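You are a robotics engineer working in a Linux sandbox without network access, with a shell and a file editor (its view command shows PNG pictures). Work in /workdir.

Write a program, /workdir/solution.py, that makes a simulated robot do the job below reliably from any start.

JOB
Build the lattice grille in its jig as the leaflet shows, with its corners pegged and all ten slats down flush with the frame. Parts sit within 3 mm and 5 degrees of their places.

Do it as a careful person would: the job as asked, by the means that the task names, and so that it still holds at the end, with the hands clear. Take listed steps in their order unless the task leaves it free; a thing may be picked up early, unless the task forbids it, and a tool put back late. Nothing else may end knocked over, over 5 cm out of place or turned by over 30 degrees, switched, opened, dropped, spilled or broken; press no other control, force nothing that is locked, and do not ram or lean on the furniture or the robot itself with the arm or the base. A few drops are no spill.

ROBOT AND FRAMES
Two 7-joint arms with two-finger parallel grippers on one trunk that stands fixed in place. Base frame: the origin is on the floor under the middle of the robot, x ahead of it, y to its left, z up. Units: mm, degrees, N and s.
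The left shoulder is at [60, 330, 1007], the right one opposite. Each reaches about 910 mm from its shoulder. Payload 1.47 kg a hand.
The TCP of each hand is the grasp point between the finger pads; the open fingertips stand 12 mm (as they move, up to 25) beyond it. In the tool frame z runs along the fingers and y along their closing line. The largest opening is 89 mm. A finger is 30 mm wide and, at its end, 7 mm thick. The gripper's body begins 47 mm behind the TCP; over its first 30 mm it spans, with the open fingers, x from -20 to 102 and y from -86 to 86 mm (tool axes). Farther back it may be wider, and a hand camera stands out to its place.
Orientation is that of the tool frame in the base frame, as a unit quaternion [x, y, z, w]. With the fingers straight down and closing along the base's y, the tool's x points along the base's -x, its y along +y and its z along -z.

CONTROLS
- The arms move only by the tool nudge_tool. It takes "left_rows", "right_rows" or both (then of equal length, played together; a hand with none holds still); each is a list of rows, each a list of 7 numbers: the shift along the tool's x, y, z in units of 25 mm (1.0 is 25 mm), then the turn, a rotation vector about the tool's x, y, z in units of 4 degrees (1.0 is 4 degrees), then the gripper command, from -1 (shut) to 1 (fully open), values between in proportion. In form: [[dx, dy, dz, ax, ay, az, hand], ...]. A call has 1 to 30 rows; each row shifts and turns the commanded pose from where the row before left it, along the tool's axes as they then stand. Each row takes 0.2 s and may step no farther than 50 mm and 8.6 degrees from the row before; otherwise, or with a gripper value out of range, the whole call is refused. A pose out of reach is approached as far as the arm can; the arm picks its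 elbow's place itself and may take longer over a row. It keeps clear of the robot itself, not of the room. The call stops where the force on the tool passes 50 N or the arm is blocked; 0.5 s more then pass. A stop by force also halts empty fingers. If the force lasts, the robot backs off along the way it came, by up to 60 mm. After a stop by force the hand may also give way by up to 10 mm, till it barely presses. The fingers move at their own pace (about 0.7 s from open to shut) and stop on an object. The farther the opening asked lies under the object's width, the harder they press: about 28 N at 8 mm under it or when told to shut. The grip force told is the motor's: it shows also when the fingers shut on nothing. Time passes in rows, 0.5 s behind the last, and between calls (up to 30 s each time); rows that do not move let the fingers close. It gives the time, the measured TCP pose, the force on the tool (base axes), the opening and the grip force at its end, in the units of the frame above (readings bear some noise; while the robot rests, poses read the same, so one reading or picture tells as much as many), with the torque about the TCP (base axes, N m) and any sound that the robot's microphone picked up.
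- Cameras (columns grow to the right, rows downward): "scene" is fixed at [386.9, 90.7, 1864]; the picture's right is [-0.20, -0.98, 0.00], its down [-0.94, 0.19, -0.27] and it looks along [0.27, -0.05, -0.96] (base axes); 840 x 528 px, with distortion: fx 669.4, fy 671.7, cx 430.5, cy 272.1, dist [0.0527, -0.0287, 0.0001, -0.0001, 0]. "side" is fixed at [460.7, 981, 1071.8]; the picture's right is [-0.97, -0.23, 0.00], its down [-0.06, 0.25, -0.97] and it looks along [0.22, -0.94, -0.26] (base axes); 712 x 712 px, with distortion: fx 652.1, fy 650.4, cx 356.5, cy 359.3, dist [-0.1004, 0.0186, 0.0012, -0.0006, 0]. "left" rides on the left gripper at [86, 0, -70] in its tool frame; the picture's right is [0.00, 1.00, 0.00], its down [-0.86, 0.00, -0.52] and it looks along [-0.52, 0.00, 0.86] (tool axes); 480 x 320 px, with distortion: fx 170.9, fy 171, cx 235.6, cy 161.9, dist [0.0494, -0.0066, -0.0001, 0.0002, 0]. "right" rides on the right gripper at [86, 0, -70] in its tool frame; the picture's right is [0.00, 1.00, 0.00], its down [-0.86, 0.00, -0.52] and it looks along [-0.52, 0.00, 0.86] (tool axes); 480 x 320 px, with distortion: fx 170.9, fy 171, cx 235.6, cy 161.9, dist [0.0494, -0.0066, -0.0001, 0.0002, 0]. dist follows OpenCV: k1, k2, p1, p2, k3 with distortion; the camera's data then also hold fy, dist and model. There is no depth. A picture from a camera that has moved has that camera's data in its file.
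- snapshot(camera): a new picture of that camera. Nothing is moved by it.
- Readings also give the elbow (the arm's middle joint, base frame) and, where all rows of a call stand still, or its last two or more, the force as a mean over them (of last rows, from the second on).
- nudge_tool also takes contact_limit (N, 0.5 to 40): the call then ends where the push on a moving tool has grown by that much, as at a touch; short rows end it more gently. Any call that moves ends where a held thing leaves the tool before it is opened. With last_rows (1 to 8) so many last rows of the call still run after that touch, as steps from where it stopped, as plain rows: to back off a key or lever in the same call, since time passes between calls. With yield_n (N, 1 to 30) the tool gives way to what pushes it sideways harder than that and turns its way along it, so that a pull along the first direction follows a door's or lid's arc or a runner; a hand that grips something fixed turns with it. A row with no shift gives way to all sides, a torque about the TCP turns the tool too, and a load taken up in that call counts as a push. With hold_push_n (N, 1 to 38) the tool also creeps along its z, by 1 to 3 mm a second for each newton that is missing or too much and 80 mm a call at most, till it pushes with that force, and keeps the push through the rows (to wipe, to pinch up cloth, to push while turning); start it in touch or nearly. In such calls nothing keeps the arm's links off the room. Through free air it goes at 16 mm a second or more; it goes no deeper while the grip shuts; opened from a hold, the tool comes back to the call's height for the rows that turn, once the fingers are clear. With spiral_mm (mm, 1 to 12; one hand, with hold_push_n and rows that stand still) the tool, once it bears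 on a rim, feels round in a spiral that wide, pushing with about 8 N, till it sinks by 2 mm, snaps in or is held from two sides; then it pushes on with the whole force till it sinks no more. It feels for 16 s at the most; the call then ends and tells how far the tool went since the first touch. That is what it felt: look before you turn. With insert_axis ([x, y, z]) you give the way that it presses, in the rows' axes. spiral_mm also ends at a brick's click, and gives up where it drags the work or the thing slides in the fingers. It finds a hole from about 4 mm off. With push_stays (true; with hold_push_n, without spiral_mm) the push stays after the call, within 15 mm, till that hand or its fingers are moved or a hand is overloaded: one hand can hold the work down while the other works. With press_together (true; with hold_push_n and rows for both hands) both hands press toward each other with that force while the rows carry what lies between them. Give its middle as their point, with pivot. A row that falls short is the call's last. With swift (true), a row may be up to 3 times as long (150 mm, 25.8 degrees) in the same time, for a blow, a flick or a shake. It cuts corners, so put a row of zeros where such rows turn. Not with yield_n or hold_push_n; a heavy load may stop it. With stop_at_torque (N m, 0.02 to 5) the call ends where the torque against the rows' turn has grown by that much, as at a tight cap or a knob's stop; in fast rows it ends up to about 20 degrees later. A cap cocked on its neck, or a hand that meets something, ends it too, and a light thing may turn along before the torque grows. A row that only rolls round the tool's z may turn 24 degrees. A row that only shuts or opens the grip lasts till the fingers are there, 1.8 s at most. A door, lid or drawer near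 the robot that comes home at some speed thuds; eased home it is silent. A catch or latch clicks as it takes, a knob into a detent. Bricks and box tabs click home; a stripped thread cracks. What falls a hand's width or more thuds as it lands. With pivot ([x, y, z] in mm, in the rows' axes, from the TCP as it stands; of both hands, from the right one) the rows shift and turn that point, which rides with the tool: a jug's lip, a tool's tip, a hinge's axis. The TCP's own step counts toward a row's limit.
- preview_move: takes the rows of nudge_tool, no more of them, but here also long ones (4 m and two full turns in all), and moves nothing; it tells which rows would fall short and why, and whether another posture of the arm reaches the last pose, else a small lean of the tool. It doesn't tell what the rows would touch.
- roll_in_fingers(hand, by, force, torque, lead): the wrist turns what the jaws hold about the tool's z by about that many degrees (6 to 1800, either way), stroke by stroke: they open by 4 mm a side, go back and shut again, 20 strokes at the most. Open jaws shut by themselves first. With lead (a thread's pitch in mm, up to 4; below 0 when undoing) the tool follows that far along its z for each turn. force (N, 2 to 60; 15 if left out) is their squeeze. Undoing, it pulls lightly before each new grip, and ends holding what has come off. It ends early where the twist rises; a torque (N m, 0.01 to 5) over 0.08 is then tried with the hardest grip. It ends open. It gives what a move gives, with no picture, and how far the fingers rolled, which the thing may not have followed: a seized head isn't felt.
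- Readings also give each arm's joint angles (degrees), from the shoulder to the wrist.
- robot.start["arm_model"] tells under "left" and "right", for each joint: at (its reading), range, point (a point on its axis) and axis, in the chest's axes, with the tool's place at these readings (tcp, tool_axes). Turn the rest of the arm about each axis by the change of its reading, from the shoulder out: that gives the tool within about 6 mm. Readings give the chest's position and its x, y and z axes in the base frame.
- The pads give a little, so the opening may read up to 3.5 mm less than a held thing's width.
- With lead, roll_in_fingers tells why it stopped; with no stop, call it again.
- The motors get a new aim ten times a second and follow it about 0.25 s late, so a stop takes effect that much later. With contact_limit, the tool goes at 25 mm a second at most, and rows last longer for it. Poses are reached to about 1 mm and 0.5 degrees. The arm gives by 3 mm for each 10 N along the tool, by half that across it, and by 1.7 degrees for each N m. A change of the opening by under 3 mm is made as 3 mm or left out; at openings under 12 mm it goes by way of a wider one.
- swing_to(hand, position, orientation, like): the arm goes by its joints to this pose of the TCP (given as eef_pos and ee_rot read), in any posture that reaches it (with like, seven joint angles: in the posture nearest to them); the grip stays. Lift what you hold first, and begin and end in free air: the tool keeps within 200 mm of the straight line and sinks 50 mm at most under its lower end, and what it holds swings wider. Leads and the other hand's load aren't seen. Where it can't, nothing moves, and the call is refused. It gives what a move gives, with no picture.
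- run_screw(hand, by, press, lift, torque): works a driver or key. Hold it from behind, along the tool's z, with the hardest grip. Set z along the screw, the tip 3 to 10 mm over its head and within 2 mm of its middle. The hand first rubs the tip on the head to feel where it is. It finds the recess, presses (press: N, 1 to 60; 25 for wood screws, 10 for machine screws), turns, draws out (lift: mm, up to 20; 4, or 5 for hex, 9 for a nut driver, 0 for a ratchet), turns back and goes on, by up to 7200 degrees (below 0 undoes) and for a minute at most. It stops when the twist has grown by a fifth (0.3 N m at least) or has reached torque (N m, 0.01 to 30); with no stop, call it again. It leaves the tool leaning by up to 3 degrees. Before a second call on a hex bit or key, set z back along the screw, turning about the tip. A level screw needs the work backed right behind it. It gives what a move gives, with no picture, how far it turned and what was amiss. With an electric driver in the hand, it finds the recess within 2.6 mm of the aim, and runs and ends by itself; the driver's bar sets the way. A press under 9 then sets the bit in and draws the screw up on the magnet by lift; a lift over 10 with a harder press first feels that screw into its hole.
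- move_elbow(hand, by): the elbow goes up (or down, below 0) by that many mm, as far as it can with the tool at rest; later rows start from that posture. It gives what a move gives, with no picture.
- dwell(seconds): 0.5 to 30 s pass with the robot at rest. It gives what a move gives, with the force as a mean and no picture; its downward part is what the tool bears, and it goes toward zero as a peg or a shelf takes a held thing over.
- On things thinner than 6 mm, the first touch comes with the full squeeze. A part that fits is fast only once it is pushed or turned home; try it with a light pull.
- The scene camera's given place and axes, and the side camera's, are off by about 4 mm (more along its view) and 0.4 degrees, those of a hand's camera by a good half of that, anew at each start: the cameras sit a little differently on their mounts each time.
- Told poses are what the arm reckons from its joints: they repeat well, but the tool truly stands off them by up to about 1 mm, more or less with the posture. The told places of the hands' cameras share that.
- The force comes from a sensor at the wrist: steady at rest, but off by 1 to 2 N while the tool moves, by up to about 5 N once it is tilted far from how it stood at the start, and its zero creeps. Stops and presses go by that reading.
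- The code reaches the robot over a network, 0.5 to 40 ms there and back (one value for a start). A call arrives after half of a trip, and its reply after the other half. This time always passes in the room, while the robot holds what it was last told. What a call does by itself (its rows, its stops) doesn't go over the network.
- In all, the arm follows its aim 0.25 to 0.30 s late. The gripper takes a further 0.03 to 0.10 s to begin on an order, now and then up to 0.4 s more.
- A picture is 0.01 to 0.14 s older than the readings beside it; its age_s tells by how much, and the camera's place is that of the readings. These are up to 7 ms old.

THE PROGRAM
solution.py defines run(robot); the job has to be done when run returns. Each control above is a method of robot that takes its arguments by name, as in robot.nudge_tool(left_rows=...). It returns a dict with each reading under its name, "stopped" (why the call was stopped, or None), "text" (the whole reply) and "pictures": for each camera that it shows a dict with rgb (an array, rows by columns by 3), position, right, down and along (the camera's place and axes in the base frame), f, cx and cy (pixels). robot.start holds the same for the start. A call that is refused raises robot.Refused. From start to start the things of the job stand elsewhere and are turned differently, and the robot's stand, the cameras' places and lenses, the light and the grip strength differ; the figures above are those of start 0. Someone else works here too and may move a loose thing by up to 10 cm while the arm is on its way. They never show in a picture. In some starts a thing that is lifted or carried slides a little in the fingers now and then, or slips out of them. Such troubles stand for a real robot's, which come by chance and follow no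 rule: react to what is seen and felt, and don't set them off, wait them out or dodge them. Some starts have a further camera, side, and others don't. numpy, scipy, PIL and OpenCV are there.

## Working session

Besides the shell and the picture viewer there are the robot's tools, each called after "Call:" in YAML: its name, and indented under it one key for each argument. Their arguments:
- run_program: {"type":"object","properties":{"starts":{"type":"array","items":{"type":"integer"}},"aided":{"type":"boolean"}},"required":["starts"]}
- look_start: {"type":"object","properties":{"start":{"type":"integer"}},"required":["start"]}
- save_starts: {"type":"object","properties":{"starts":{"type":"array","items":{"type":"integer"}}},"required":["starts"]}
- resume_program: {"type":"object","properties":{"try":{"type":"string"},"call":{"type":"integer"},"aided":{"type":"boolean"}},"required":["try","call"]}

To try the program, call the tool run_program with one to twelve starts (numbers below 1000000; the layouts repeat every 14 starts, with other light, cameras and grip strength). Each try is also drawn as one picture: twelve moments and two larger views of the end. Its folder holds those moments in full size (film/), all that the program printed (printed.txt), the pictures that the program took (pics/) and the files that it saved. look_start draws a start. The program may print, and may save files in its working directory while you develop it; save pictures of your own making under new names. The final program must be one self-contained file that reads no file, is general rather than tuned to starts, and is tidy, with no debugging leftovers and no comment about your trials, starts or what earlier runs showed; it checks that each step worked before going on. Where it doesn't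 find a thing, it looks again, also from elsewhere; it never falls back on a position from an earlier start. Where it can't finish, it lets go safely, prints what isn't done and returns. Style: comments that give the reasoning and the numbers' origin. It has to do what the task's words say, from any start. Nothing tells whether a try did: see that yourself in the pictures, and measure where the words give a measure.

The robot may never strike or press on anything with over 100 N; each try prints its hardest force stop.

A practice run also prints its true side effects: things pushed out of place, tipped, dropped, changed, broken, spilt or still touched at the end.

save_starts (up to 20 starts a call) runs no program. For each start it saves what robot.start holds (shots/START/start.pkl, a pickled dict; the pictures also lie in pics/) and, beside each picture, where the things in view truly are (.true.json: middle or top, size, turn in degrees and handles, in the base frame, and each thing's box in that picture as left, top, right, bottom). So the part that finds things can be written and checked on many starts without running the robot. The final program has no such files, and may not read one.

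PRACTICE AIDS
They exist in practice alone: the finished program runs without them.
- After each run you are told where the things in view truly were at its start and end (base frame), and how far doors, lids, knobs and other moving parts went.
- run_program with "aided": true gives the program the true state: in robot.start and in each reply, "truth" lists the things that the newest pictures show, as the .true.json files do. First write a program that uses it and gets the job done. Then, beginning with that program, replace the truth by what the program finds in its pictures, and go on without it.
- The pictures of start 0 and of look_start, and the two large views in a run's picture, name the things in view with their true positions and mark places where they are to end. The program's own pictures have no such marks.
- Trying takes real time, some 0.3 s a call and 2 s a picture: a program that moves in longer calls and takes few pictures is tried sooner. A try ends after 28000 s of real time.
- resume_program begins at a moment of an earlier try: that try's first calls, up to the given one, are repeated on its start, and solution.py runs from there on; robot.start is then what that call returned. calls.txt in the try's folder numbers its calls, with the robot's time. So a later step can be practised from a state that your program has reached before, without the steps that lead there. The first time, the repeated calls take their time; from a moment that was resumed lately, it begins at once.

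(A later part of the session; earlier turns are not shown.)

```bash
cd /workdir/dev && cat src/50_arm.py src/60_plan.py
```

```text
# ---------------------------------------------------------------------------
# An arm
# ---------------------------------------------------------------------------

# Link lengths, from robot.start["arm_model"].
UPPER_ARM, FOREARM, FOREARM_KINK, WRIST_OFFSET, HAND = 297.7, 351.2, 12.75, 76.0, 247.0
MOST_STRETCH = UPPER_ARM + FOREARM - 4
LEAST_BEND = 14.0     # degrees; a straighter wrist flips over
MOST_TWIST = 150.0    # degrees; the last joint ends at 175
ELBOW_UP = [-42, 17, 0, 105, 0, 57, 0]     # joint angles at the parking place
OPEN = 89.0
TRAVEL_HEIGHT = 75.0  # over the bench; the peg heads in the frame are the highest things, at 49
DOWN = step(rx=180)          # fingers down, camera toward +x
CAMERA = step(86, 0, -70, ry=-31) @ step(rz=90)     # in the tool; good enough to aim it
# The hand's outermost points, and balls (centre, radius) around wrist, camera and gripper.
HULL = np.vstack([grid((-16, 16), (-26, 26), [26]), grid((-37, 102), (-56, 56), [-47])])
BALLS = np.array([(0, 0, -240, 65), (0, 0, -150, 60), (80, 0, -75, 45), (0, 0, -70, 70),
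                  (0, 0, 0, 35)])


class Trouble(Exception):
    """A step didn't work. Its part, if it has one, may no longer be where it was."""

    def __init__(self, text, part=None):
        super().__init__(f"the {part.shape.name} {text}" if part else text)
        self.part = part


class Arm:
    """An arm with its gripper and camera."""

    def __init__(self, robot, name):
        self.robot, self.name, self.side = robot, name, 1 if name == "left" else -1
        self.shoulder = np.array([60, 330 * self.side, 1007])
        self.read(robot.start)
        self.aim, self.opening = self.pose, self.gap
        self.mount = Offset()
        self.floor = BENCH_Z + TRAVEL_HEIGHT     # hand and load stay over this height when they travel
        self.bias = np.eye(4)     # from its told pose to its true one, as last seen over the jig
        # What it holds, how it took hold, and where the tool is in that thing's frame.
        self.load, self.grasp, self.hold = None, None, None

    def read(self, reply):
        self.pose = step(*reply[self.name + "_eef_pos"])
        self.pose[:3, :3] = Rotation.from_quat(reply[self.name + "_ee_rot"]).as_matrix()
        self.gap = reply[self.name + "_finger_gap"]
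        # Once the upper arm has passed the upright, the shoulder works the wrong way round.
        self.flipped = reply[self.name + "_joint angles"][1] < 0
        self.force = np.array(reply[self.name + "_wrist_force"])  #DEV

    def reserve(self, poses):
        """About how many degrees these tool poses leave to the nearest limit of a joint."""
        x, y, z, tcp = np.moveaxis(poses[..., :3, :], -1, 0)
        out = tcp - HAND * z - self.shoulder
        along = dot(out, z)
        across = np.hypot(dot(out, x), dot(out, y)) - WRIST_OFFSET
        stretch = np.hypot(along, across)
        cosine = (stretch ** 2 + FOREARM ** 2 - UPPER_ARM ** 2) / (2 * FOREARM * stretch)
        bend = np.degrees(np.arctan2(across, along) - np.arccos(np.clip(cosine, -1, 1)))
        twist = np.degrees(np.arctan2(dot(out, y), dot(out, x)))
        return np.min([(MOST_STRETCH - stretch) / 2, bend - FOREARM_KINK - LEAST_BEND,
                       MOST_TWIST - abs(twist)], axis=0)

    def can_reach(self, poses, spare=0.0):
        return self.reserve(poses) > spare

    def can_work(self, poses, spare=0.0):
        """Whether it reaches these poses and can lift a part out of its seat from them."""
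        return self.can_reach(poses, spare) & self.can_reach(raised(poses, 30), spare)

    def clearance(self, poses, other, other_poses, balls=BALLS):
        """The room between this arm and the other: forearms, and these balls of the hands."""
        def centres(arm, tools):
            hand = apply(tools, balls[:, :3])
            wrist = hand[..., :1, :]
            return np.concatenate([hand, wrist + (arm.shoulder - wrist) * [[0.15], [0.35]]], -2)

        radii = np.r_[balls[:, 3], 70, 70]
        apart = centres(self, poses)[..., None, :] - centres(other, other_poses)[..., None, :, :]
        return (norm(apart, axis=-1) - radii - radii[:, None]).min((-1, -2))

    def bearing(self, point):
        return heading(point - self.shoulder)

    def leaning(self, point, lean, twist=0.0, sideways=0.0):
        """The tool at point, fingers leaning away from the shoulder, camera twisted from there."""
        return (step(*point, rz=self.bearing(point)) @ step(rx=sideways) @ step(ry=-lean)
                @ step(rz=twist) @ DOWN)

    def overview(self):
        """The tool pose from which the camera looks down on this arm's half of the bench."""
        return self.leaning(np.array([570, 260 * self.side, 1030]), 30)

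    def vantage(self, thing, worth, other=None, other_poses=()):
        """The tool pose that shows the whole thing best and is clear of the other arm.

        worth rates the directions from the thing to the camera; nearness counts as well.
        """
        spots = grid(row(17, 30), row(17, 30), [30, 60, 90]) + [*thing.centre[:2], self.floor]
        poses = np.array([self.leaning(thing.centre, *angles)
                          for angles in grid((0, 15, 30, 45), row(13, 22), row(3, 25))])
        poses = np.repeat(poses[:, None], len(spots), 1)
        poses[..., :3, 3] = spots
        poses = poses[self.reserve(poses) > 5]
        cameras = poses @ CAMERA
        ends = (thing.ends(25) - cameras[:, None, :3, 3]) @ cameras[:, :3, :3]
        x, y, depth = np.moveaxis(ends, -1, 0)
        # The picture spans 1.4 by 0.9 depths each way; shut fingers fill its lower middle.
        good = ((np.hypot(x / 1.15, y / 0.7) < depth) & (y < 0.3 * abs(x))).all(1)
        hull = apply(poses, HULL)
        good &= (hull[..., 2].min(1) > self.floor) & (hull[..., 0].max(1) < 880)    # the leaflet
        for pose in other_poses:
            good[good] = self.clearance(poses[good], other, pose) > 35
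        ways = cameras[good, :3, 3] - thing.centre
        score = worth(unit(ways)) / (depth[good].max(1) + norm(ways, axis=1))
        return poses[good][score.argmax()] if good.any() else self.overview()

    def swing(self, start, end):
        """Poses from start to end that turn about the upright, so that a load stays level."""
        turn = start[:3, :3] @ end[:3, :3].T
        turn = heading((turn[0, 0] + turn[1, 1], turn[0, 1] - turn[1, 0]))
        # Of the two ways round, take the one on which the camera doesn't pass the shoulder.
        a, b = (self.bearing(p[:3, 3]) + wrapped(heading(p[:3, 0]) - self.bearing(p[:3, 3]))
                for p in (start, end))
        turn = b - a + wrapped(turn - (b - a))
        rest = between(step(rz=turn) @ start, end)[3:]
        shift = end[:3, 3] - start[:3, 3]
        count = int(max(norm(shift) / 40, (abs(turn) + norm(rest)) / 8)) + 1
        # Where the straight way is out of reach, bow it back or up.
        bows = grid(np.arange(0, -200, -5), [0], np.arange(0, 200, 5))
        bows = bows[norm(bows, axis=1).argsort()]
        for share in np.arange(1, count + 1) / count:
            pose = step(rz=share * turn) @ start @ step(0, 0, 0, *share * rest)
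            point = start[:3, 3] + share * shift
            trials = np.tile(pose, (len(bows), 1, 1))
            trials[:, :3, 3] = apply(step(*point, rz=self.bearing(point)), bows)
            yield trials[self.can_reach(trials).argmax()]

    def move(self, *poses, stride=45.0, **options):
        """Go through the poses, by at most stride mm a row. False if something stopped it."""
        rows = []
        for pose in poses:
            way = between(self.aim, pose)
            count = int(max(norm(way[:3]) / stride, norm(way[3:]) / 8.3)) + 1
            for left in range(count, 0, -1):
                part = between(self.aim, pose) / left
                part[:3] = part[:3].round(1)      # as the robot rounds them
                rows.append([*(part / [25, 25, 25, 4, 4, 4]).tolist(),
                             float(min(2 * self.opening / OPEN - 1, 1))])
                self.aim = self.aim @ step(*part)
        for first in range(0, len(rows), 30):
            options[self.name + "_rows"] = rows[first:first + 30]
            reply = self.robot.nudge_tool(**options)
            self.read(reply)
            if reply["stopped"]:
                break
        if not reply["stopped"] and norm(between(self.aim, self.pose)) > 3:
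            self.read(self.robot.dwell(seconds=1.0))      # it may only be late
        # Rows count from the commanded pose, which a stop or a push sets to where the tool is.
        there = not reply["stopped"] and norm(between(self.aim, self.pose)) < 5
        if not reply['stopped'] and not there: note('   SHORT', self.name, between(self.aim, self.pose), reply[self.name + '_joint angles'])  #DEV
        if not there or "hold_push_n" in options:
            self.aim = self.pose
        if self.load:
            self.load.pose = self.pose @ inv(self.hold)
            if self.gap < 3:      # the thinnest part has 7.2, and the pads give by up to 3.5
                part, self.load = self.load, None
                part.pivot = None
                raise Trouble("has slipped out of the fingers", part)
        return there

    def trim_aim(self):
        """At rest in free air, the readings show where the commanded pose is, with some noise."""
        miss = between(self.aim, self.pose)
        self.aim = self.aim @ step(*miss * (0.4 if norm(miss) < 1 else 0.8))

    def high(self, pose):
        """The pose, raised until hand and load pass over everything on the bench."""
        points = HULL
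        if self.load:
            points = np.vstack([points, Thing(self.load.shape, inv(self.hold)).corners()])
        return raised(pose, max(0, self.floor - apply(pose, points)[:, 2].min()))

    def travel(self, pose):
        """Up, and across to over the pose. False if it didn't get there."""
        up, end = self.high(self.aim), self.high(pose)
        return (norm(between(self.aim, end)) < 1
                or self.move(*self.swing(self.aim, up), *self.swing(up, end)))

    def park(self):
        """Beside the robot and short of the bench, where it hides nothing."""
        pose = self.leaning(np.array([420, 660 * self.side, 900]), 0)
        self.travel(pose)
        if self.flipped:
            try:
                self.read(self.robot.swing_to(
                    hand=self.name, position=pose[:3, 3].tolist(), like=ELBOW_UP,
                    orientation=Rotation.from_matrix(pose[:3, :3]).as_quat().tolist()))
            except self.robot.Refused:
                return      # it can work on as it is, only with less reach across
            self.aim = self.pose
            note('   swung', self.name, Spy.now.last[self.name + '_joint angles'], between(pose, self.pose))  #DEV

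    def stand_by(self):
        """Out of the other arm's way over the jig."""
        if self.flipped:
            self.park()
        self.travel(self.leaning(np.array([560, 460 * self.side, 880]), 0, -60 * self.side))

    def grip(self, opening):
        self.opening = opening
        self.move(self.aim)

    def take(self, part, grasp):
        self.grip(0)
        note('  gap', self.gap, self.force)  #DEV
        if abs(self.gap - grasp.width) > 3.5:
            self.grip(grasp.opening)
            raise Trouble("is not between the fingers as it should be", part)
        self.load, self.grasp, self.hold, part.pivot = part, grasp, grasp.hold, grasp.pivot

    def let_go(self, distance=30):
        """Open, and draw the fingers off the part the way they came."""
        away = (self.pose @ inv(self.grasp.hold) @ self.grasp.pivot)[:3, 2]
        self.load.pivot, self.load = None, None
        self.grip(max(self.grasp.opening, self.gap + 10))
        self.move(step(*distance * away) @ self.aim, stride=10)


# ---------------------------------------------------------------------------
# Where each part goes and how to hold it on the way
# ---------------------------------------------------------------------------

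# slack: how much wider than the part the fingers open; bite: how far they
# reach under its top; rim: the height over its seat at which it threads in;
# tilt: the most it may lean sideways there and still drop home.
Handling = collections.namedtuple("Handling", "slack bite rim tilt")
HANDLING = {RAIL: Handling(14, 18, STOP_HEIGHT, 18),
            STILE: Handling(14, 18, LAP, 18),
            PEG: Handling(13, 10.5, SHANK, 0),
            MAPLE_SLAT: Handling(11, 13, SLAT_HEIGHT, 9),
            WALNUT_SLAT: Handling(11, 12, SLAT_HEIGHT, 9)}
BARS = RAIL, STILE

# The leaflet's steps 2 to 6, as poses in the jig. The far rail comes first
# because it changes grip on the board, which then is still empty.
FLUSH = BOARD + BAR_HEIGHT
SEATS = ([(RAIL, step(s * RAIL_X, 0, BOARD, rz=90 * s)) for s in (1, -1)]
         + [(STILE, step(0, s * STILE_Y, BOARD, rz=90 + 90 * s)) for s in (1, -1)]
         + [(PEG, step(a * RAIL_X, b * STILE_Y, FLUSH - SHANK)) for a, b in grid((1, -1), (-1, 1))]
         + [(MAPLE_SLAT, step(0, y, FLUSH - SLAT_HEIGHT)) for y in row(6, -PITCH)]
         + [(WALNUT_SLAT, step(x, 0, FLUSH - SLAT_HEIGHT, rz=90)) for x in row(4, PITCH)])
# Places on the jig's board that both arms reach, for a bar to change grip or hand.
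STOPOVERS = [step(x, y, BOARD, rz=turn) for x, y, turn in grid([-36], (-12, 12), (-90, 90))]
# Costs rank the ways to do a thing: a degree of tilt in the seat costs 2.
STOPOVER_COST, OTHER_SEAT_COST, HANDOVER_COST = 6, 50, 80
PUSH_GAP = 3          # mm between finger and part before a push


def grasp_pose(width, turn, pitch, roll):
    """The tool with its lowest point level with a face, and its hold over the face's origin.

    Pitch leans it in the pads' plane, roll across that.
    """
    pose, tip = step(rz=turn) @ step(rx=roll) @ step(ry=-pitch) @ DOWN, finger_length(0)
    # The pads' corners are rounded by 4 mm; a pitched pad holds near its lower one.
    lowest = apply(pose, grid(row(2, 23), row(2, width), [tip - 4]))[:, 2].min() - 4
    x, y, _ = apply(pose, (-9 * np.clip(pitch / 25, -1, 1), 0, tip - 7))
    # Rolled, it goes deeper, so that the higher pad gets a hold too.
    return step(-x, -y, -lowest - abs(roll) / 6) @ pose


def sides(shape):
    """The sides by which a part can be taken.

    For each: its quarter turns from the top, its pose, the width between the
    pads, the places along it and the hand's angles (turn, pitch, roll).
    """
    _, *section = shape.size
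    if shape is PEG:
        all_round = grid(shape.turns, range(0, 41, 5), [0])
        yield 0, step(z=section[1]), section[0], [0], all_round
        yield 2, step(rx=180), SHANK_WIDTH, [0], all_round
        # A lying peg is taken so far down the shank that its head is free for the other hand.
        for lean in range(-5, 31, 5):
            yield (1, step(ry=90) @ step(z=SHANK_WIDTH / 2), SHANK_WIDTH,
                   [-2 - min(abs(lean), 25) / 4], [(0, lean, 0)] + [(180, -lean, 0)] * (lean <= 20))
        return
    for side in range(4):
        width, height = np.roll(section, side)
        rolls = row(13 if shape in BARS else 5 if side % 2 else 1, 3)
        between_notches = row(7 if side and shape is WALNUT_SLAT else 5, PITCH)
        yield (min(side, 4 - side), step(z=section[1] / 2, rx=90 * side) @ step(z=height / 2),
               width, between_notches, grid((0, 180), range(0, 46, 5), rolls))


@functools.cache
def grasps(shape):
    """A table of the ways to take a part, all in the part's frame.

    The far half of the bench is beyond an upright hand, so the hand has to
    lean. Pitch does no harm. Roll tips the part into line with the pads, which
    a slat in its rack isn't free to do: pose is the tool before that, hold after.
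    """
    handling, table = HANDLING[shape], []
    for quarters, face, width, offsets, angles in sides(shape):
        # The right way up, it is best held in the middle; else that is left to the other hand.
        best_offset = 55 if quarters else 0
        for turn, pitch, roll in angles:
            pose, hold = grasp_pose(width, turn, pitch, roll), grasp_pose(width, turn, pitch, 0)
            for offset, bite in grid(offsets, (1, 0.75, 0.52)):
                aside = (abs(offset) - best_offset) / shape.size[0] * (shape is not PEG)
                cost = abs(roll) / 2 + abs(pitch - 10) / 10 + (9 * aside) ** 2 + 30 * (1 - bite)
                grip, depth = face @ step(offset), handling.bite * bite
                table.append((grip @ step(z=-depth) @ pose, grip @ step(z=-depth) @ hold,
                              grip @ step(z=-depth / 2, rz=turn), width, width + handling.slack,
                              depth, quarters, cost))
    return np.rec.array(table, [(name, float, (4, 4)) for name in ("pose", "hold", "pivot")] + [
        (name, float) for name in ("width", "opening", "depth", "quarters", "cost")])


@functools.cache
def tilts(shape):
    """Sideways leans, least first, with which a part still starts in its seat: (angle, step)."""
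    most = HANDLING[shape].tilt
    pivot = step(z=shape.size[1] / 12)    # so that the overhanging flank takes up any error
    return [(abs(angle), pivot @ step(rx=angle) @ inv(pivot))
            for angle in sorted(range(-most, most + 1), key=abs)]


def least_tilt(arm, place, spare=0.0):
    """The least of the tilts with which the arm can put its load in this place, or None."""
    return next((tilt for _, tilt in tilts(arm.load.shape)
                 if arm.can_work(place @ tilt @ arm.hold, spare)), None)


def offsets(part, seat):
    """How far the two ends of the part are from where the seat would have them."""
    return part.ends() - Thing(part.shape, seat).ends()


def is_among(place, seats):
    return any(norm((place - seat)[:3, 3]) < 1 for seat in seats)


def prospects(arm, shape, holds, quarters, places):
    """For each hold, the cost of getting on from it, and the number of the best place.

    places lists (pose, cost). The number is -1 where the other hand has to take
    over; each handover can right a part by a quarter turn.
    """
    holds, which = np.unique(holds.round(6), axis=0, return_inverse=True)
    costs = np.full((len(places), len(holds)), np.inf)
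    for number, (place, cost) in enumerate(places):
        for angle, tilt in reversed(tilts(shape)):
            costs[number, arm.can_work(place @ tilt @ holds)] = cost + 2 * angle
    costs = costs[:, which.ravel()]
    direct = (quarters == 0) & np.isfinite(costs.min(0))
    return (np.where(direct, costs.min(0), HANDOVER_COST * np.maximum(quarters, 1)),
            np.where(direct, costs.argmin(0), -1))


Pick = collections.namedtuple("Pick", "cost part arm grasp")


def best_pick(arms, part, places, others, tried=()):
    """The best way to pick the part up for one of the places, or None.

    It shuns the tool poses in tried, from which things have gone wrong.
    """
    table, options = grasps(part.shape), []
    table = table[(part.pose @ table.pivot)[:, 2, 2] > 0.64]     # sides within 50 degrees of up
    for arm in arms:
        some = table[arm.can_work(part.pose @ table.pose)]
        if len(some):
            costs = some.cost + prospects(arm, part.shape, some.hold, some.quarters, places)[0]
            costs += 30 * (1 - (part.pose @ some.pivot)[:, 2, 2])
            # Far across, the shoulder comes near the posture in which it flips.
            costs += max(0, -arm.side * part.centre[1] - 100) / 5
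            for pose in tried:
                away = apply(part.pose @ some.pose, HULL) - apply(pose, HULL)
                costs += 15 * (norm(away, axis=2).max(1) < 25)
            options += [Pick(costs[i], part, arm, some[i]) for i in costs.argsort()[:300]]
    near = [other for other in others if part.touches([other], 90)]
    for option in sorted(options, key=lambda option: option.cost):
        hand = Thing(gripper_shape(option.grasp.opening, 0), part.pose @ option.grasp.pose)
        if not hand.touches(near, -0.3):
            return option
    return None


def fingertip_poses(arm, point, way):
    """Poses with the shut fingers' lowest edge at point and square to way, least lean first."""
    poses = np.array([arm.leaning(point, lean, heading(way) + turn - arm.bearing(point))
                      for lean, turn in grid(range(0, 50, 2), (90, -90, 0, 180))])
    for pose, tips in zip(poses, apply(poses, grid(row(2, 24), row(2, 14), [finger_length(0)]))):
        pose[:3, 3] += point - tips[tips[:, 2] < tips[:, 2].min() + 2].mean(0)
    return poses


def pushes(arm, part, way, others):
    """The pushes this way for which part and hand have room: the tool's first pose, the length."""
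    lengths = (20, 40, 70, 110) if part.shape is PEG else (15, 25, 35, 50)
    free = Thing(part.shape, raised(part.pose, 3)).free_run(way, lengths[-1], others)
    if free < lengths[0]:
        return []
    # Push at its middle or, lengthwise, at its end. Hooking a bar by its top saves reach.
    point = part.centre - np.trunc(1.1 * way @ part.axis) * part.axis * part.length / 2
    point += way * ((part.corners() - point) @ way).min()
    point[2] += BAR_HEIGHT / 2 - 5 if part.shape in BARS else -2
    poses, hand = fingertip_poses(arm, point, way), gripper_shape(0, 0)
    outline = apply(poses, hand.edges(None)[0])
    front = np.where(outline[..., 2] < part.corners()[:, 2].max(), (outline - point) @ way, 0).max(1)
    # Fingers that don't quite get behind the part land on its top and draw it along from there.
    for gap in range(PUSH_GAP, -15, -3):
        starts = np.array([step(*-(ahead + gap) * way) for ahead in front]) @ poses
        for start in starts[arm.can_reach(raised(starts, 10))][:8]:
            room = Thing(hand, start).free_run(way, free + PUSH_GAP, others) - PUSH_GAP
            if room >= lengths[0]:
                return [(start, length) for length in lengths
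                        if length <= room and arm.can_reach(step(*length * way) @ start)]
    return []


def best_push(arms, part, places, others):
    """The shortest push that lets the part be picked up, else the one that brings it nearest.

    It is given as arm, the tool's first pose and the part's shift; None if there is none.
    """
    def distance(point):
        return min(norm(point - arm.shoulder) for arm in arms)

    near = [other for other in others if part.touches([other], 200)]
    ways = [(part.frame @ step(rz=turn))[:3, 0]
            for turn in range(0, 360, 15 if part.shape is PEG else 90)]
    options = [(arm, start, length * way) for way in ways
               for arm in sorted(arms, key=lambda arm: norm(part.centre - arm.shoulder))
               for start, length in pushes(arm, part, way, near)
               if way[0] > 0 or (part.centre + length * way)[0] > BENCH_FRONT + 30]
    for arm, start, shift in sorted(options, key=lambda option: norm(option[2]).round()):
        # The part may lag behind the fingers.
        if all(best_pick(arms, Thing(part.shape, step(*share * shift) @ part.pose), places, others)
               for share in (1, 0.7)):
            return arm, start, shift
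    return min(options, key=lambda option: distance(part.centre + option[2]), default=None)


def best_meeting(giver, taker, places, spot):
    """How to hand a load over, near spot: the giver's pose and the taker's grasp, or None."""
    shape = giver.load.shape
    table = grasps(shape)
    table = table[(table.pose == table.hold).all((1, 2)) & (table.depth == HANDLING[shape].bite)
                  & (table.pivot[:, :3, 2] @ giver.grasp.pivot[:3, 2] > -0.5)]
    costs = table.cost + prospects(taker, shape, table.hold, table.quarters, places)[0]
    gives = np.array([giver.leaning(spot, lean, twist, sideways) for lean, twist, sideways
                      in grid(row(9, 15), row(21, 15), row(9, 15))])
    gives[:, :3, 3] += spot - apply(gives @ inv(giver.hold), shape.bounds).mean(1)
    gives = np.concatenate([step(x, 0, z) @ gives for x, z in grid((0, -60), (0, 40))])
    parts = gives @ inv(giver.hold)
    lowest = apply(parts, grid(*shape.bounds.T))[..., 2].min(1)
    held = Thing(gripper_shape(giver.grasp.opening, 0), giver.hold)
    for grasp in table[costs.argsort()]:
        hands = [Thing(gripper_shape(grasp.opening, 0), stepped(grasp.pose, grasp.pivot, (0, 0, z)))
                 for z in (0, 25, 50)]
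        if held.touches(hands, 5):
            continue
        takes, nears = parts @ grasp.pose, parts @ hands[-1].pose
        # In degrees or mm, the least room that anything has: joints, arms, bench and
        # the way in, which has to come from the taker's own side.
        room = np.min([giver.reserve(gives), taker.reserve(takes), taker.reserve(nears),
                       giver.clearance(gives, taker, takes, BALLS[:2]) - 20, lowest - giver.floor + 10,
                       *(apply(tools, HULL)[..., 2].min(1) - giver.floor + 10 for tools in (gives, takes)),
                       *(tilt_of(tools) - 110 for tools in (gives, takes)),
                       100 * taker.side * (parts @ grasp.pivot)[:, 1, 2] + 20], axis=0)
        if room.max() > 8:
            return gives[room.argmax()], grasp
    return None
```

```bash
cd /workdir/dev && sed -n 1,300p src/70_job.py
```

```text
# ---------------------------------------------------------------------------
# Knowing where everything is
# ---------------------------------------------------------------------------

SLOP = np.array([0.7, 0.7, 0.7, 0.15, 0.15, 0.15])   # a told camera pose against the true one


class Workplace:
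    """The robot, and what its cameras have shown of the things on the bench."""

    def __init__(self, robot):
        self.robot = robot
        self.arms = [Arm(robot, "left"), Arm(robot, "right")]
        self.scene_mount = Offset()
        self.first_sight = None       # the Clues of the bench before anything was touched
        self.bench, self.jig = Thing(BENCH, step(z=BENCH_Z)), Thing(JIG, step(z=BENCH_Z))
        self.world = [self.bench, self.jig]      # everything whose place is known
        self.lost = []        # parts whose place isn't
        self.built = {}       # parts in their seats, each with the pose that the leaflet gives it

    def besides(self, thing):
        return [other for other in self.world if other is not thing]

    def loose(self):
        return [part for part in self.world if part.shape in HANDLING and part not in self.built]

    def other(self, arm):
        return self.arms[arm is self.arms[0]]

    def nearest_arm(self, point):
        return min(self.arms, key=lambda arm: norm(point - arm.shoulder))

    def make_room(self, arm, point):
        """Send the other arm out of this one's way to the point."""
        other = self.other(arm)
        if other.side * point[1] > 150:
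            other.park()
        else:
            other.stand_by()

    def keep_over(self, height):
        """Have the arms travel at least so high over the bench, and clear of all known things."""
        top = max(thing.corners()[:, 2].max() for thing in self.world if thing.pivot is None)
        for arm in self.arms:
            arm.floor = max(self.bench.pose[2, 3] + height, top + 20)

    def settle(self):
        """The arms sway by some tenths of a millimetre for a second after a move."""
        reply = self.robot.dwell(seconds=0.8)
        for arm in self.arms:
            arm.read(reply)

    def look(self, arm=None):
        """A new view by this arm's camera, or else by the scene camera."""
        camera, mount = (arm.name, arm.mount) if arm else ("scene", self.scene_mount)
        view = View(self.robot.snapshot(camera=camera)["pictures"][camera], mount)
        view.screens = [Thing(gripper_shape(round(each.gap), 2, each is not arm), each.pose)
                        for each in self.arms]
        return view

    def look_from(self, arm, pose):
        self.make_room(arm, pose[:3, 3])
        arm.travel(pose)
        self.settle()
        return self.look(arm)

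    def look_round(self, thing, turns):
        """Close views of the thing, from these sides of it as far as an arm gets there."""
        arm, views = self.nearest_arm(thing.centre), []
        arm.opening = 60      # takes the fingers out of the picture's middle
        for turn in turns:
            side = (thing.frame @ step(rz=turn))[:3, 0]
            views.append(self.look_from(arm, arm.vantage(thing, lambda way: 1 + 0.6 * way @ side)))
        return views

    def views_of_bench(self):
        """One by one: the scene camera's view with the arms aside, then each hand's from high up."""
        for arm in self.arms:
            arm.park()
        yield self.look()
        for arm in self.arms:
            yield self.look_from(arm, arm.overview())

    def seek(self, shape, view):
        """The pose of an upright thing of this shape, from this view or else from new ones."""
        thing = Thing(shape, self.bench.pose)
        others = self.besides(self.jig) if shape is JIG else self.world
        if not any(find(each, thing, others)
                   for each in itertools.chain([view], self.views_of_bench())):
            raise Trouble(f"no {shape.name} is in sight")
        return thing.pose

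    def jig_as_seen(self, view):
        """The jig's pose by one view, up to 30 mm from where it is believed to be."""
        jig = Thing(JIG, self.jig.pose)
        search([view], jig, [self.bench],
               grid(row(31, 2), row(31, 2), row(3, 3), [0], [0], row(3, 0.8)))
        fit([view], [jig], [self.bench], {jig: [5, 5, 5, 0.3, 0.3, 1]})
        return jig.pose

    def feel_board(self, arm):
        """The height of the jig's board. Pictures can't tell it from a mount's error along z."""
        touch = arm.leaning(self.jig.at(-50, 40 * arm.side, BOARD + finger_length(20)), 0)
        arm.opening = 20
        arm.travel(touch)
        arm.move(raised(touch, 12), contact_limit=5)
        if arm.move(raised(touch, -8), stride=1.5, contact_limit=3):
            raise Trouble("the jig's board is not at the height of the bench")
        self.settle()
        return arm.pose[2, 3] - finger_length(20)

    def calibrate(self):
        """Find the jig, and with it how the hands' cameras really sit."""
        pose = self.seek(JIG, next(self.views_of_bench()))
        self.jig.pose = pose @ step(rz=180 * (pose[0, 0] < 0))
        slack, views, heights = {self.jig: [20, 20, 0, 0, 0, 2]}, [], []
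        for arm in self.arms:
            # A mount's error turns with the hand, while the jig stays: that tells them apart.
            for x, z, lean, twist in ((-70, 150, 0, 125), (-20, 100, 18, 60), (0, 130, 30, 0),
                                      (-20, 90, 12, -60), (-60, 90, 0, -125)):
                pose = arm.leaning(self.jig.at(x, 50 * arm.side, z), lean, twist * arm.side)
                views.append(self.look_from(arm, pose))
                slack[views[-1].slop] = SLOP
            slack[arm.mount] = [3, 3, 3, 0.3, 0.3, 0.3]
            heights.append(self.feel_board(arm))
        seen, height = self.jig_as_seen(views[0]), np.mean(heights) - BOARD
        self.bench.pose = step(z=height)
        self.jig.pose = step(*seen[:2, 3], height, rz=heading(seen[:, 0]))
        fit(views, [self.jig], self.world, slack, (7, 4, 2.5, 1.5, 1.5))
        note('jig', six(self.jig.pose), [six(a.mount.pose) for a in self.arms], np.array(heights), agreement(views, self.jig, self.world))  #DEV
        if agreement(views, self.jig, self.world).min() < 0.5:
            raise Trouble("the hands' cameras don't agree on where the jig is")

    def survey(self):
        """Find every part. Each thing found is left aside in the search for the next."""
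        def add(shape, *poses):
            self.world += [Thing(shape, pose) for pose in poses]

        scene = next(self.views_of_bench())
        # Shift the scene camera until it sees the jig where the hands found it.
        shift = step(*FLAT * between(self.jig_as_seen(scene), self.jig.pose))
        self.scene_mount.pose = (inv(scene.told) @ self.jig.pose @ shift
                                 @ inv(self.jig.pose) @ scene.told)
        fit([scene], [self.jig], self.world, {self.scene_mount: [4, 4, 4, 0.1, 0.1, 0.4]})
        for rack, part, count in (MAPLE_RACK, MAPLE_SLAT, 6), (WALNUT_RACK, WALNUT_SLAT, 4):
            pose = self.seek(loaded(rack, part, count), scene)
            add(rack, pose)
            add(part, *(pose @ step(0, y, RACK_FLOOR) for y in row(count, RACK_PITCH)))
        for shape in RAIL, RAIL, PEG_BLOCK, STILE, STILE:
            pose = self.seek(shape, scene)
            add(shape, pose)
            if shape is PEG_BLOCK:
                add(PEG, *(pose @ step(x, 0, PEG_FLOOR) for x in row(4, PEG_PITCH)))
        self.first_sight = Clues(scene, self.world)
        note('survey', show(scene, self.world[1:], self.world))  #DEV

    def sight(self, arm, part, spread):
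        """Measure a resting part with the hand's camera, up to spread mm from where it was."""
        self.settle()
        arm.trim_aim()
        view, shifts = self.look(arm), np.arange(-spread, spread + 1, 1.5)
        before = part.frame  #DEV
        if part.shape is PEG and tilt_of(part.pose) > 1:
            # It is out of its block, and is told by its colour as in make_out.
            clues = [Clues(view, self.besides(part)).weigh(PEG)]
            poses = np.array([step(x, y) @ part.pose for x, y in grid(shifts / 3, shifts / 3)])
            scores = suitability(clues, PEG, poses)
            part.pose, seen = poses[scores.argmax()], scores.max()
        else:
            turning = part.shape is not PEG
            search([view], part, self.world,
                   grid(shifts, shifts, [0], [0], [0], row(7, 0.6 * turning)))
            fit([view], [part], self.world, {part: [3, 3, 0.6, 0, 0, 2 * turning]}, (3, 1.5, 1.5))
            seen = agreement([view], part, self.world)[1]
        note('sight', part.shape.name, between(before, part.frame), show(view, [part], self.world), '%.2f' % seen, truth(part))  #DEV
        if seen < 0.3:
            raise Trouble("is not where it was", part)

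    def tie(self, views):
        """Fit the views to the jig; they also show if a rail or stile has shifted in it."""
        bars = [part for part in self.built if part.shape in BARS]
        slack = {view.slop: SLOP for view in views} | {bar: [0.2, 0.2, 0, 0, 0, 0.1] for bar in bars}
        fit(views, bars + [self.jig], self.world, slack, FAR_AND_NEAR)
        return views

    def look_with_both(self, arm):
        """The views of this arm and of the other, which also tell where the hands truly are."""
        self.settle()
        arms = arm, self.other(arm)
        views = self.tie([self.look(each) for each in arms])
        for each, view in zip(arms, views):
            each.bias = view.pose @ inv(view.told @ each.mount.pose)
        return views

    def watch(self, arm, slid=1.0):
        """Measure how the load lies in the fingers. slid scales how far it may have moved there.

        The arm's own camera lies in the pads' plane and shows only what is
        across it. Sliding and pitching show from the side, to the other hand.
        """
        part, views = arm.load, self.look_with_both(arm)
        part.pose = arm.bias @ arm.pose @ inv(arm.hold)
        if part.shape is PEG and part.pose[2, 3] < self.jig.pose[2, 3] + FLUSH + 15:
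            return      # its tip can't be told from the dark hole
        before = part.frame  #DEV
        turn = 120 / part.length      # degrees that move its ends by a millimetre
        search(views, part, self.world, grid(row(17, 1.5 * slid), [0], row(11, 1.5 * slid),
                                             [0], row(2 * int(8 / turn) + 1, 1.5 * turn), [0]))
        roll = 0.2 if part.shape not in (PEG, *BARS) and not arm.grasp.quarters else 2 * slid
        fit(views, [part], self.world, {part: [2, 1, 2, roll, 3, 0.5]}, FAR_AND_NEAR)
        note('  held', between(before, part.frame), *[show(v, [part, self.jig, *self.built], self.world) for v in views], agreement(views, part, self.world))  #DEV
        if agreement(views, part, self.world).mean() < 0.3:
            raise Trouble("can't be made out in the fingers", part)
        arm.hold = inv(part.pose) @ arm.bias @ arm.pose

    def true_seat(self, shape, nominal):
        """The seat as it really lies: its ends go with the rails or stiles that carry them."""
        ends = apply(nominal, [(x, 0, 0) for x in row(2, shape.size[0] - 8)])
        shifts = []
        for end in ends:
            moved = [apply(part.pose @ inv(pose), end) - end for part, pose in self.built.items()
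                     if part.shape in BARS and part.shape is not shape
                     and abs(apply(inv(pose), end)[1]) < BAR_WIDTH / 2]
            shifts.append(np.mean(moved or [np.zeros(3)], axis=0))
        turn = wrapped(heading(np.diff(ends + shifts, axis=0)[0]) - heading(nominal[:, 0]))
        return step(*np.mean(shifts, axis=0)[:2]) @ nominal @ step(rz=turn * (shape is not PEG))

    def shows_in_seat(self, views, part, nominal):
        """Measure how far down its seat the part is. False unless both views show it there."""
        part.pose, turn = self.true_seat(part.shape, nominal), 120 / part.length * (part.shape is not PEG)
        search(views, part, self.world, grid([0], [0], range(25), [0], row(25, turn), [0]))
        fit(views, [part], self.world, {part: [1, 1, 2, 0.1, 1, turn]}, FAR_AND_NEAR)
        miss = offsets(part, nominal)
        note('  placed', between(nominal, part.pose), *[show(v, [part], self.world) for v in views], *[agreement([v], part, self.world) for v in views], truth(part))  #DEV
        return (all(agreement([view], part, self.world).max() > 0.5 for view in views)
                and norm(miss[:, :2], axis=1).max() < 3 and miss[:, 2].min() > -2)

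    def lose(self, part):
        self.world.remove(part)
        self.lost.append(part)

    def review(self, scene):
        """What fell may have struck others: give up the loose parts that are out of place."""
        for part in self.loose():
            if part.shape is not PEG:      # too small for this picture, and safe in their block
                copy = Thing(part.shape, part.pose)
                fit([scene], [copy], self.besides(part), {copy: [1, 1, 0, 0, 0, 0.5]})
                if agreement([scene], copy, self.besides(part))[0] < 0.5:
                    self.lose(part)
                    note('review: lost', part.shape.name, part.centre)  #DEV

    def locate(self):
        """Find one of the lost parts again; the longest, as a stile's shape fits into a rail's."""
        # A fallen bar or slat may stick up like a seesaw on the frame.
        self.keep_over(TRAVEL_HEIGHT + 35 * any(part.shape is not PEG for part in self.lost))
        scene = next(self.views_of_bench())
        self.review(scene)
        part = max(self.lost, key=lambda part: part.length)
        clues = [Clues(scene, self.world).weigh(part.shape, self.first_sight)]
        guess(clues, part)
        # Each closer look either bears the guess out or speaks against it in the next.
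        for attempt in range(5):
            views = self.look_round(part, np.array([90, -90, 180]) + 35 * attempt)
            if attempt == 1:
                views = [self.look_from(arm, arm.overview()) for arm in self.arms] + views
            clues += [Clues(view, self.world).weigh(part.shape) for view in views]
            guess(clues, part)
            there = make_out(clues[-3:], part, self.world)
            note('locate', part.shape.name, there, part.centre, 'yaw %.0f tilt %.0f' % (heading(part.axis), tilt_of(part.pose)), part.worth, *[show(c.view, [part], self.world) for c in clues[:1] + clues[-3:]], truth(part))  #DEV
            if there:
                self.lost.remove(part)
                self.world.append(part)
                return part
        raise Trouble(f"a {part.shape.name} is lost and nowhere in sight")


# ---------------------------------------------------------------------------
# The job
# ---------------------------------------------------------------------------

# Aims to try at a rim, in mm; the joints stick by about the 0.4 mm of play.
TRIES = [(0, 0), (0, 0), (0.6, 0), (-0.6, 0), (0, 0.6), (0, -0.6)]
PROUD = 1.5           # mm that a part may measure over its seat: half of what the job allows
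MOST_STEPS = 120      # three times what the grille takes when nothing goes wrong


class Job(Workplace):
    """Building the grille, one step at a time, each chosen by how things stand."""

    def __init__(self, robot):
        super().__init__(robot)
        self.strays = set()   # parts that were found again; they may lie on others
        self.tried = []       # tool poses of the picks since the last part went in

    def pick(self, arm, part, grasp):
        """Close in on the part, looking twice, and lift it."""
        def tool(height):
            return part.pose @ stepped(grasp.pose, grasp.pivot, (0, 0, height))
```

```bash
cd /workdir/dev && sed -n 300,600p src/70_job.py
```

```text
            return part.pose @ stepped(grasp.pose, grasp.pivot, (0, 0, height))

        self.tried.append(tool(0))
        self.make_room(arm, part.centre)
        arm.opening = grasp.opening
        arm.travel(tool(50))
        self.sight(arm, part, 12)
        arm.move(tool(grasp.depth + 5), contact_limit=6)
        self.sight(arm, part, 3)
        if not arm.move(tool(grasp.depth + 2), tool(0), stride=4, contact_limit=6):
            if norm(between(arm.pose, tool(0))) > 2.5:
                raise Trouble("has something in the fingers' way", part)
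            arm.move(raised(arm.aim, 1))      # the tips are on what the part lies on
        arm.take(part, grasp)
        arm.move(raised(arm.aim, 32), stride=8)

    def hand_over(self, giver, places):
        """Let the other hand take the load, in the air over the near edge of the jig."""
        part, taker = giver.load, self.other(giver)
        meeting = best_meeting(giver, taker, places, self.jig.at(-60, 0, 110))
        if not meeting:
            raise Trouble("can't be handed over as it is held", part)
        pose, grasp = meeting
        note('hand over', giver.name, describe(grasp), six(pose))  #DEV

        def tool(height):
            return inv(taker.bias) @ part.pose @ stepped(grasp.pose, grasp.pivot, (0, 0, height))

        taker.opening = grasp.opening
        taker.stand_by()
        giver.travel(pose)
        taker.travel(raised(tool(130), 40))
        for height, slid in (50, 1), (grasp.depth + 6, 0.4):
            taker.move(tool(height + 10), tool(height), stride=15)
            self.watch(giver, slid)
            taker.trim_aim()
        taker.move(tool(grasp.depth + 3), tool(0), stride=4, contact_limit=4)
        if norm(between(taker.pose, tool(0))) > 2.5:
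            raise Trouble("can't be reached by the other hand", part)
        hold = inv(part.pose) @ taker.bias @ taker.pose
        taker.take(part, grasp)
        giver.let_go(90)
        part.pivot = grasp.pivot
        note('  taken', between(hold, taker.hold))  #DEV
        giver.stand_by()

    def seat(self, arm, nominal):
        """Thread the load into its seat, by sight and touch, and let it go."""
        part, helper, rim = arm.load, self.other(arm), HANDLING[arm.load.shape].rim
        tilt = least_tilt(arm, nominal)
        note('seat', part.shape.name, arm.name, 'tilt', tilt_of(tilt).round())  #DEV

        def tool(height, x=0, y=0):
            place = self.true_seat(part.shape, nominal) @ step(x, y, height)
            return inv(arm.bias) @ place @ tilt @ arm.hold

        helper.stand_by()
        arm.travel(tool(rim))
        across = tool(rim)[:3, 1]
        helper.travel(helper.vantage(Thing(part.shape, raised(nominal, rim + 10)),
                                     lambda way: abs(way @ across), arm, [arm.aim, tool(0)]))
        self.watch(arm)
        tilt = least_tilt(arm, nominal, spare=-1.5)
        if tilt is None:
            return      # it has moved so far in the fingers that it needs another grip
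        arm.trim_aim()
        arm.move(tool(rim + 18), stride=12)
        for x, y in TRIES:
            arm.move(tool(rim + 3), contact_limit=5)
            self.watch(arm, 0.4)
            note('  above', between(self.true_seat(part.shape, nominal), part.pose))  #DEV
            arm.trim_aim()
            arm.move(tool(rim + 3, x, y))
            arm.move(tool(rim - 5, x, y), stride=2, contact_limit=4)
            self.watch(arm, 0.4)
            note('  dipped', between(self.true_seat(part.shape, nominal), part.pose), arm.force)  #DEV
            if offsets(part, nominal)[:, 2].max() < rim - 2:
                break
        else:
            raise Trouble("doesn't go into its seat", part)
        # A tilted part would jam farther down; let go, it rights itself and drops.
        if tilt_of(tilt) < 2.5:
            lowest = offsets(part, nominal)[:, 2].min()
            arm.move(raised(arm.aim, -lowest), stride=3, contact_limit=4)
        arm.let_go()
        self.press_home(part, nominal, self.look_with_both(arm))

    def press_home(self, part, nominal, views=()):
        """See that the part is down in its seat, and press on it where it stands proud."""
        for force in 12, 25, 38, None:
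            if not (views and self.shows_in_seat(views, part, nominal)):
                views = self.tie(self.look_round(Thing(part.shape, nominal), (80, -100)))
                if not self.shows_in_seat(views, part, nominal):
                    raise Trouble("is not in its seat", part)
            heights, views = offsets(part, nominal)[:, 2], ()
            if heights.max() < PROUD:
                part.pose = nominal @ step(*FLAT * between(nominal, part.pose))
                self.built[part], self.tried = nominal, []
                return
            # The more it is cocked, the nearer to its high end.
            x = np.clip(np.diff(heights)[0] / 15, -0.35, 0.35) * part.shape.size[0]
            point = part.at(x, 0, part.shape.size[2])
            arm = self.nearest_arm(point)
            pose = next(filter(arm.can_work, fingertip_poses(arm, point, part.frame[:3, 1])), None)
            if force is None or pose is None:
                raise Trouble("doesn't go down in its seat", part)
            note('press', arm.name, heights, force)  #DEV
            self.make_room(arm, point)
            arm.opening = 0
            arm.travel(pose)
            arm.move(raised(pose, 3), contact_limit=5)
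            arm.move(raised(pose, -heights.max() - force / 3), stride=1.5, contact_limit=force)
            arm.move(raised(arm.aim, 30))

    def set_down(self, arm, place):
        """Stand a bar on the jig's board."""
        part, tool = arm.load, place @ least_tilt(arm, place) @ arm.hold
        self.other(arm).stand_by()
        arm.travel(tool)
        arm.move(raised(tool, -2), stride=4, contact_limit=4)
        arm.let_go()
        part.pose = place

    def lay_down(self, arm):
        """Lay a load that isn't held as it should be in the middle of the jig, by touch."""
        part, point = arm.load, self.jig.at(0, 0, BOARD + 10)
        poses = np.array([arm.leaning(point, *angles)
                          for angles in grid(range(0, 51, 5), row(29, 10), row(7, 10))])
        poses = poses[arm.can_work(poses)]
        # Level, and lying as it would in the grille, so that what is built carries it.
        way = self.jig.pose[:3, int(part.shape in (RAIL, WALNUT_SLAT))]
        turns = poses[:, :3, :3] @ arm.pose[:3, :3].T
        pose = poses[(3 * abs(turns @ part.axis @ way) + turns[:, 2] @ part.frame[:3, 2]).argmax()]
        self.other(arm).stand_by()
        arm.travel(pose)
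        arm.move(pose, stride=3, contact_limit=3)
        arm.let_go()

    def push(self, part, places):
        """Nudge a part that is out of reach or hemmed in, with the shut fingers."""
        plan = best_push(self.arms, part, places, self.besides(part))
        if not plan:
            raise Trouble(f"a {part.shape.name} lies where no hand can get at it")
        arm, pose, shift = plan
        note('push', arm.name, shift, 'lean %.0f' % (180 - tilt_of(pose)))  #DEV
        beside = inv(part.pose) @ pose
        self.make_room(arm, part.centre)
        arm.opening = 0
        arm.travel(pose)
        self.sight(arm, part, 12)
        arm.move(raised(part.pose @ beside, 15), contact_limit=6)
        arm.move(part.pose @ beside, stride=3, contact_limit=4)
        arm.move(step(*shift + PUSH_GAP * unit(shift)) @ arm.aim, stride=5, contact_limit=6)
        arm.move(step(*-2 * unit(shift)) @ arm.aim)
        part.pose = step(*shift) @ part.pose
        self.lose(part)

    def vacancies(self):
        """The seats that are still empty, in the leaflet's order: (shape, pose)."""
        seats = [(shape, self.jig.pose @ seat) for shape, seat in SEATS]
        return [(shape, seat) for shape, seat in seats if not is_among(seat, self.built.values())]

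    def places(self, part, seats):
        """Where the part may be put next, with the cost of each place."""
        shape, others = part.shape, self.besides(part)
        places = [(seats[0] @ step(rz=turn), 0) for turn in shape.turns]
        if shape is PEG:
            # Only one arm reaches a far corner; in the other, a peg serves a near one.
            return places + [(seats[-1] @ step(rz=turn), OTHER_SEAT_COST) for turn in shape.turns]
        stops = [Thing(shape, self.jig.pose @ stop) for stop in STOPOVERS if shape in BARS]
        picks = [best_pick(self.arms, stop, places, others) for stop in stops
                 if not Thing(shape, raised(stop.pose, 6)).touches(others, 5)]
        return places + [(pick.part.pose, pick.cost + STOPOVER_COST) for pick in picks if pick]

    def carry_on(self, arm, seats):
        """Take the load to its seat, or a step nearer to it."""
        places = self.places(arm.load, seats)
        _, [number] = prospects(arm, arm.load.shape, arm.hold[None], arm.grasp.quarters, places)
        if number < 0:
            self.hand_over(arm, places)
        elif is_among(places[number][0], seats):
            self.seat(arm, places[number][0])
        else:
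            self.set_down(arm, places[number][0])

    def fetch(self, shape, seats):
        """Get hold of a part for one of the seats."""
        parts = [part for part in self.loose() if part.shape is shape]
        parts = [part for part in parts if part in self.strays] or parts
        picks = [best_pick(self.arms, part, self.places(part, seats), self.besides(part), self.tried)
                 for part in parts]
        for (part, pick), seat, turn in itertools.product(zip(parts, picks), seats, shape.turns):
            # It may have fallen into a seat, or so far into one that it can only go on down.
            miss = abs(between(seat @ step(rz=turn), part.pose))
            if (miss < [3, 3, PROUD if pick else 20, 20, 8, 16]).all():
                return self.press_home(part, seat @ step(rz=turn))
        if any(picks):
            pick = min(filter(None, picks), key=lambda pick: pick.cost)
            note('pick', pick.arm.name, describe(pick.grasp), pick.cost.round(1))  #DEV
            return self.pick(pick.arm, pick.part, pick.grasp)
        part = min(parts, key=lambda part: part.centre[0])
        return self.push(part, self.places(part, seats))

    def advance(self):
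        """Do whatever comes next."""
        if self.lost:
            self.strays.add(self.locate())
            return
        self.keep_over(TRAVEL_HEIGHT)
        shape = self.vacancies()[0][0]
        seats = [seat for kind, seat in self.vacancies() if kind is shape]
        for arm in self.arms:
            if arm.load:
                self.carry_on(arm, seats)
                return
        self.fetch(shape, seats)

    def free_hands(self):
        """Lay down whatever is still held."""
        self.keep_over(TRAVEL_HEIGHT + 35)      # it may hang lower than is known
        for arm in self.arms:
            if arm.load:
                try:
                    self.lay_down(arm)
                except Trouble as trouble:
                    print(f"Setback: {trouble}.")

    def build(self):
        for _ in range(MOST_STEPS):
            if not any(arm.load for arm in self.arms): checkpoint(self)  #DEV
            if len(self.built) >= UPTO: return  #DEV
            if not self.vacancies():
                return
            try:
                self.advance()
            except Trouble as trouble:
                note('TROUBLE', trouble)  #DEV
                if not trouble.part:
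                    raise
                print(f"Setback: {trouble}.")
                self.free_hands()
                self.lose(trouble.part)
        raise Trouble("too much has gone wrong")

    def inspect(self):
        """Look the whole grille over once more: a later part may have lifted an earlier one."""
        views = self.tie([
            self.look_from(arm, arm.leaning(self.jig.at(x, 70 * arm.side, 130), 25))
            for arm, x in zip(self.arms, (-110, 0))])
        for part, nominal in list(self.built.items()):
            self.press_home(part, nominal, views)


def run(robot):
    job = Job(robot)
    try:
        if not restore(job):  #DEV
            job.calibrate()  #DEV
            job.survey()  #DEV
        job.calibrate()  #FINAL
        job.survey()  #FINAL
        job.build()
        job.inspect()
        print("The grille is built: frame pegged, all ten slats flush.")
    except (Trouble, robot.Refused) as trouble:
        note('GAVE UP', trouble)  #DEV
        missing = collections.Counter(shape.name for shape, _ in job.vacancies())
        print(f"Not finished: {trouble}.")
        for name, count in missing.items():
            print(f"Not built in: {count} x {name}.")
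        job.free_hands()
    for arm in job.arms:
        arm.park()
```

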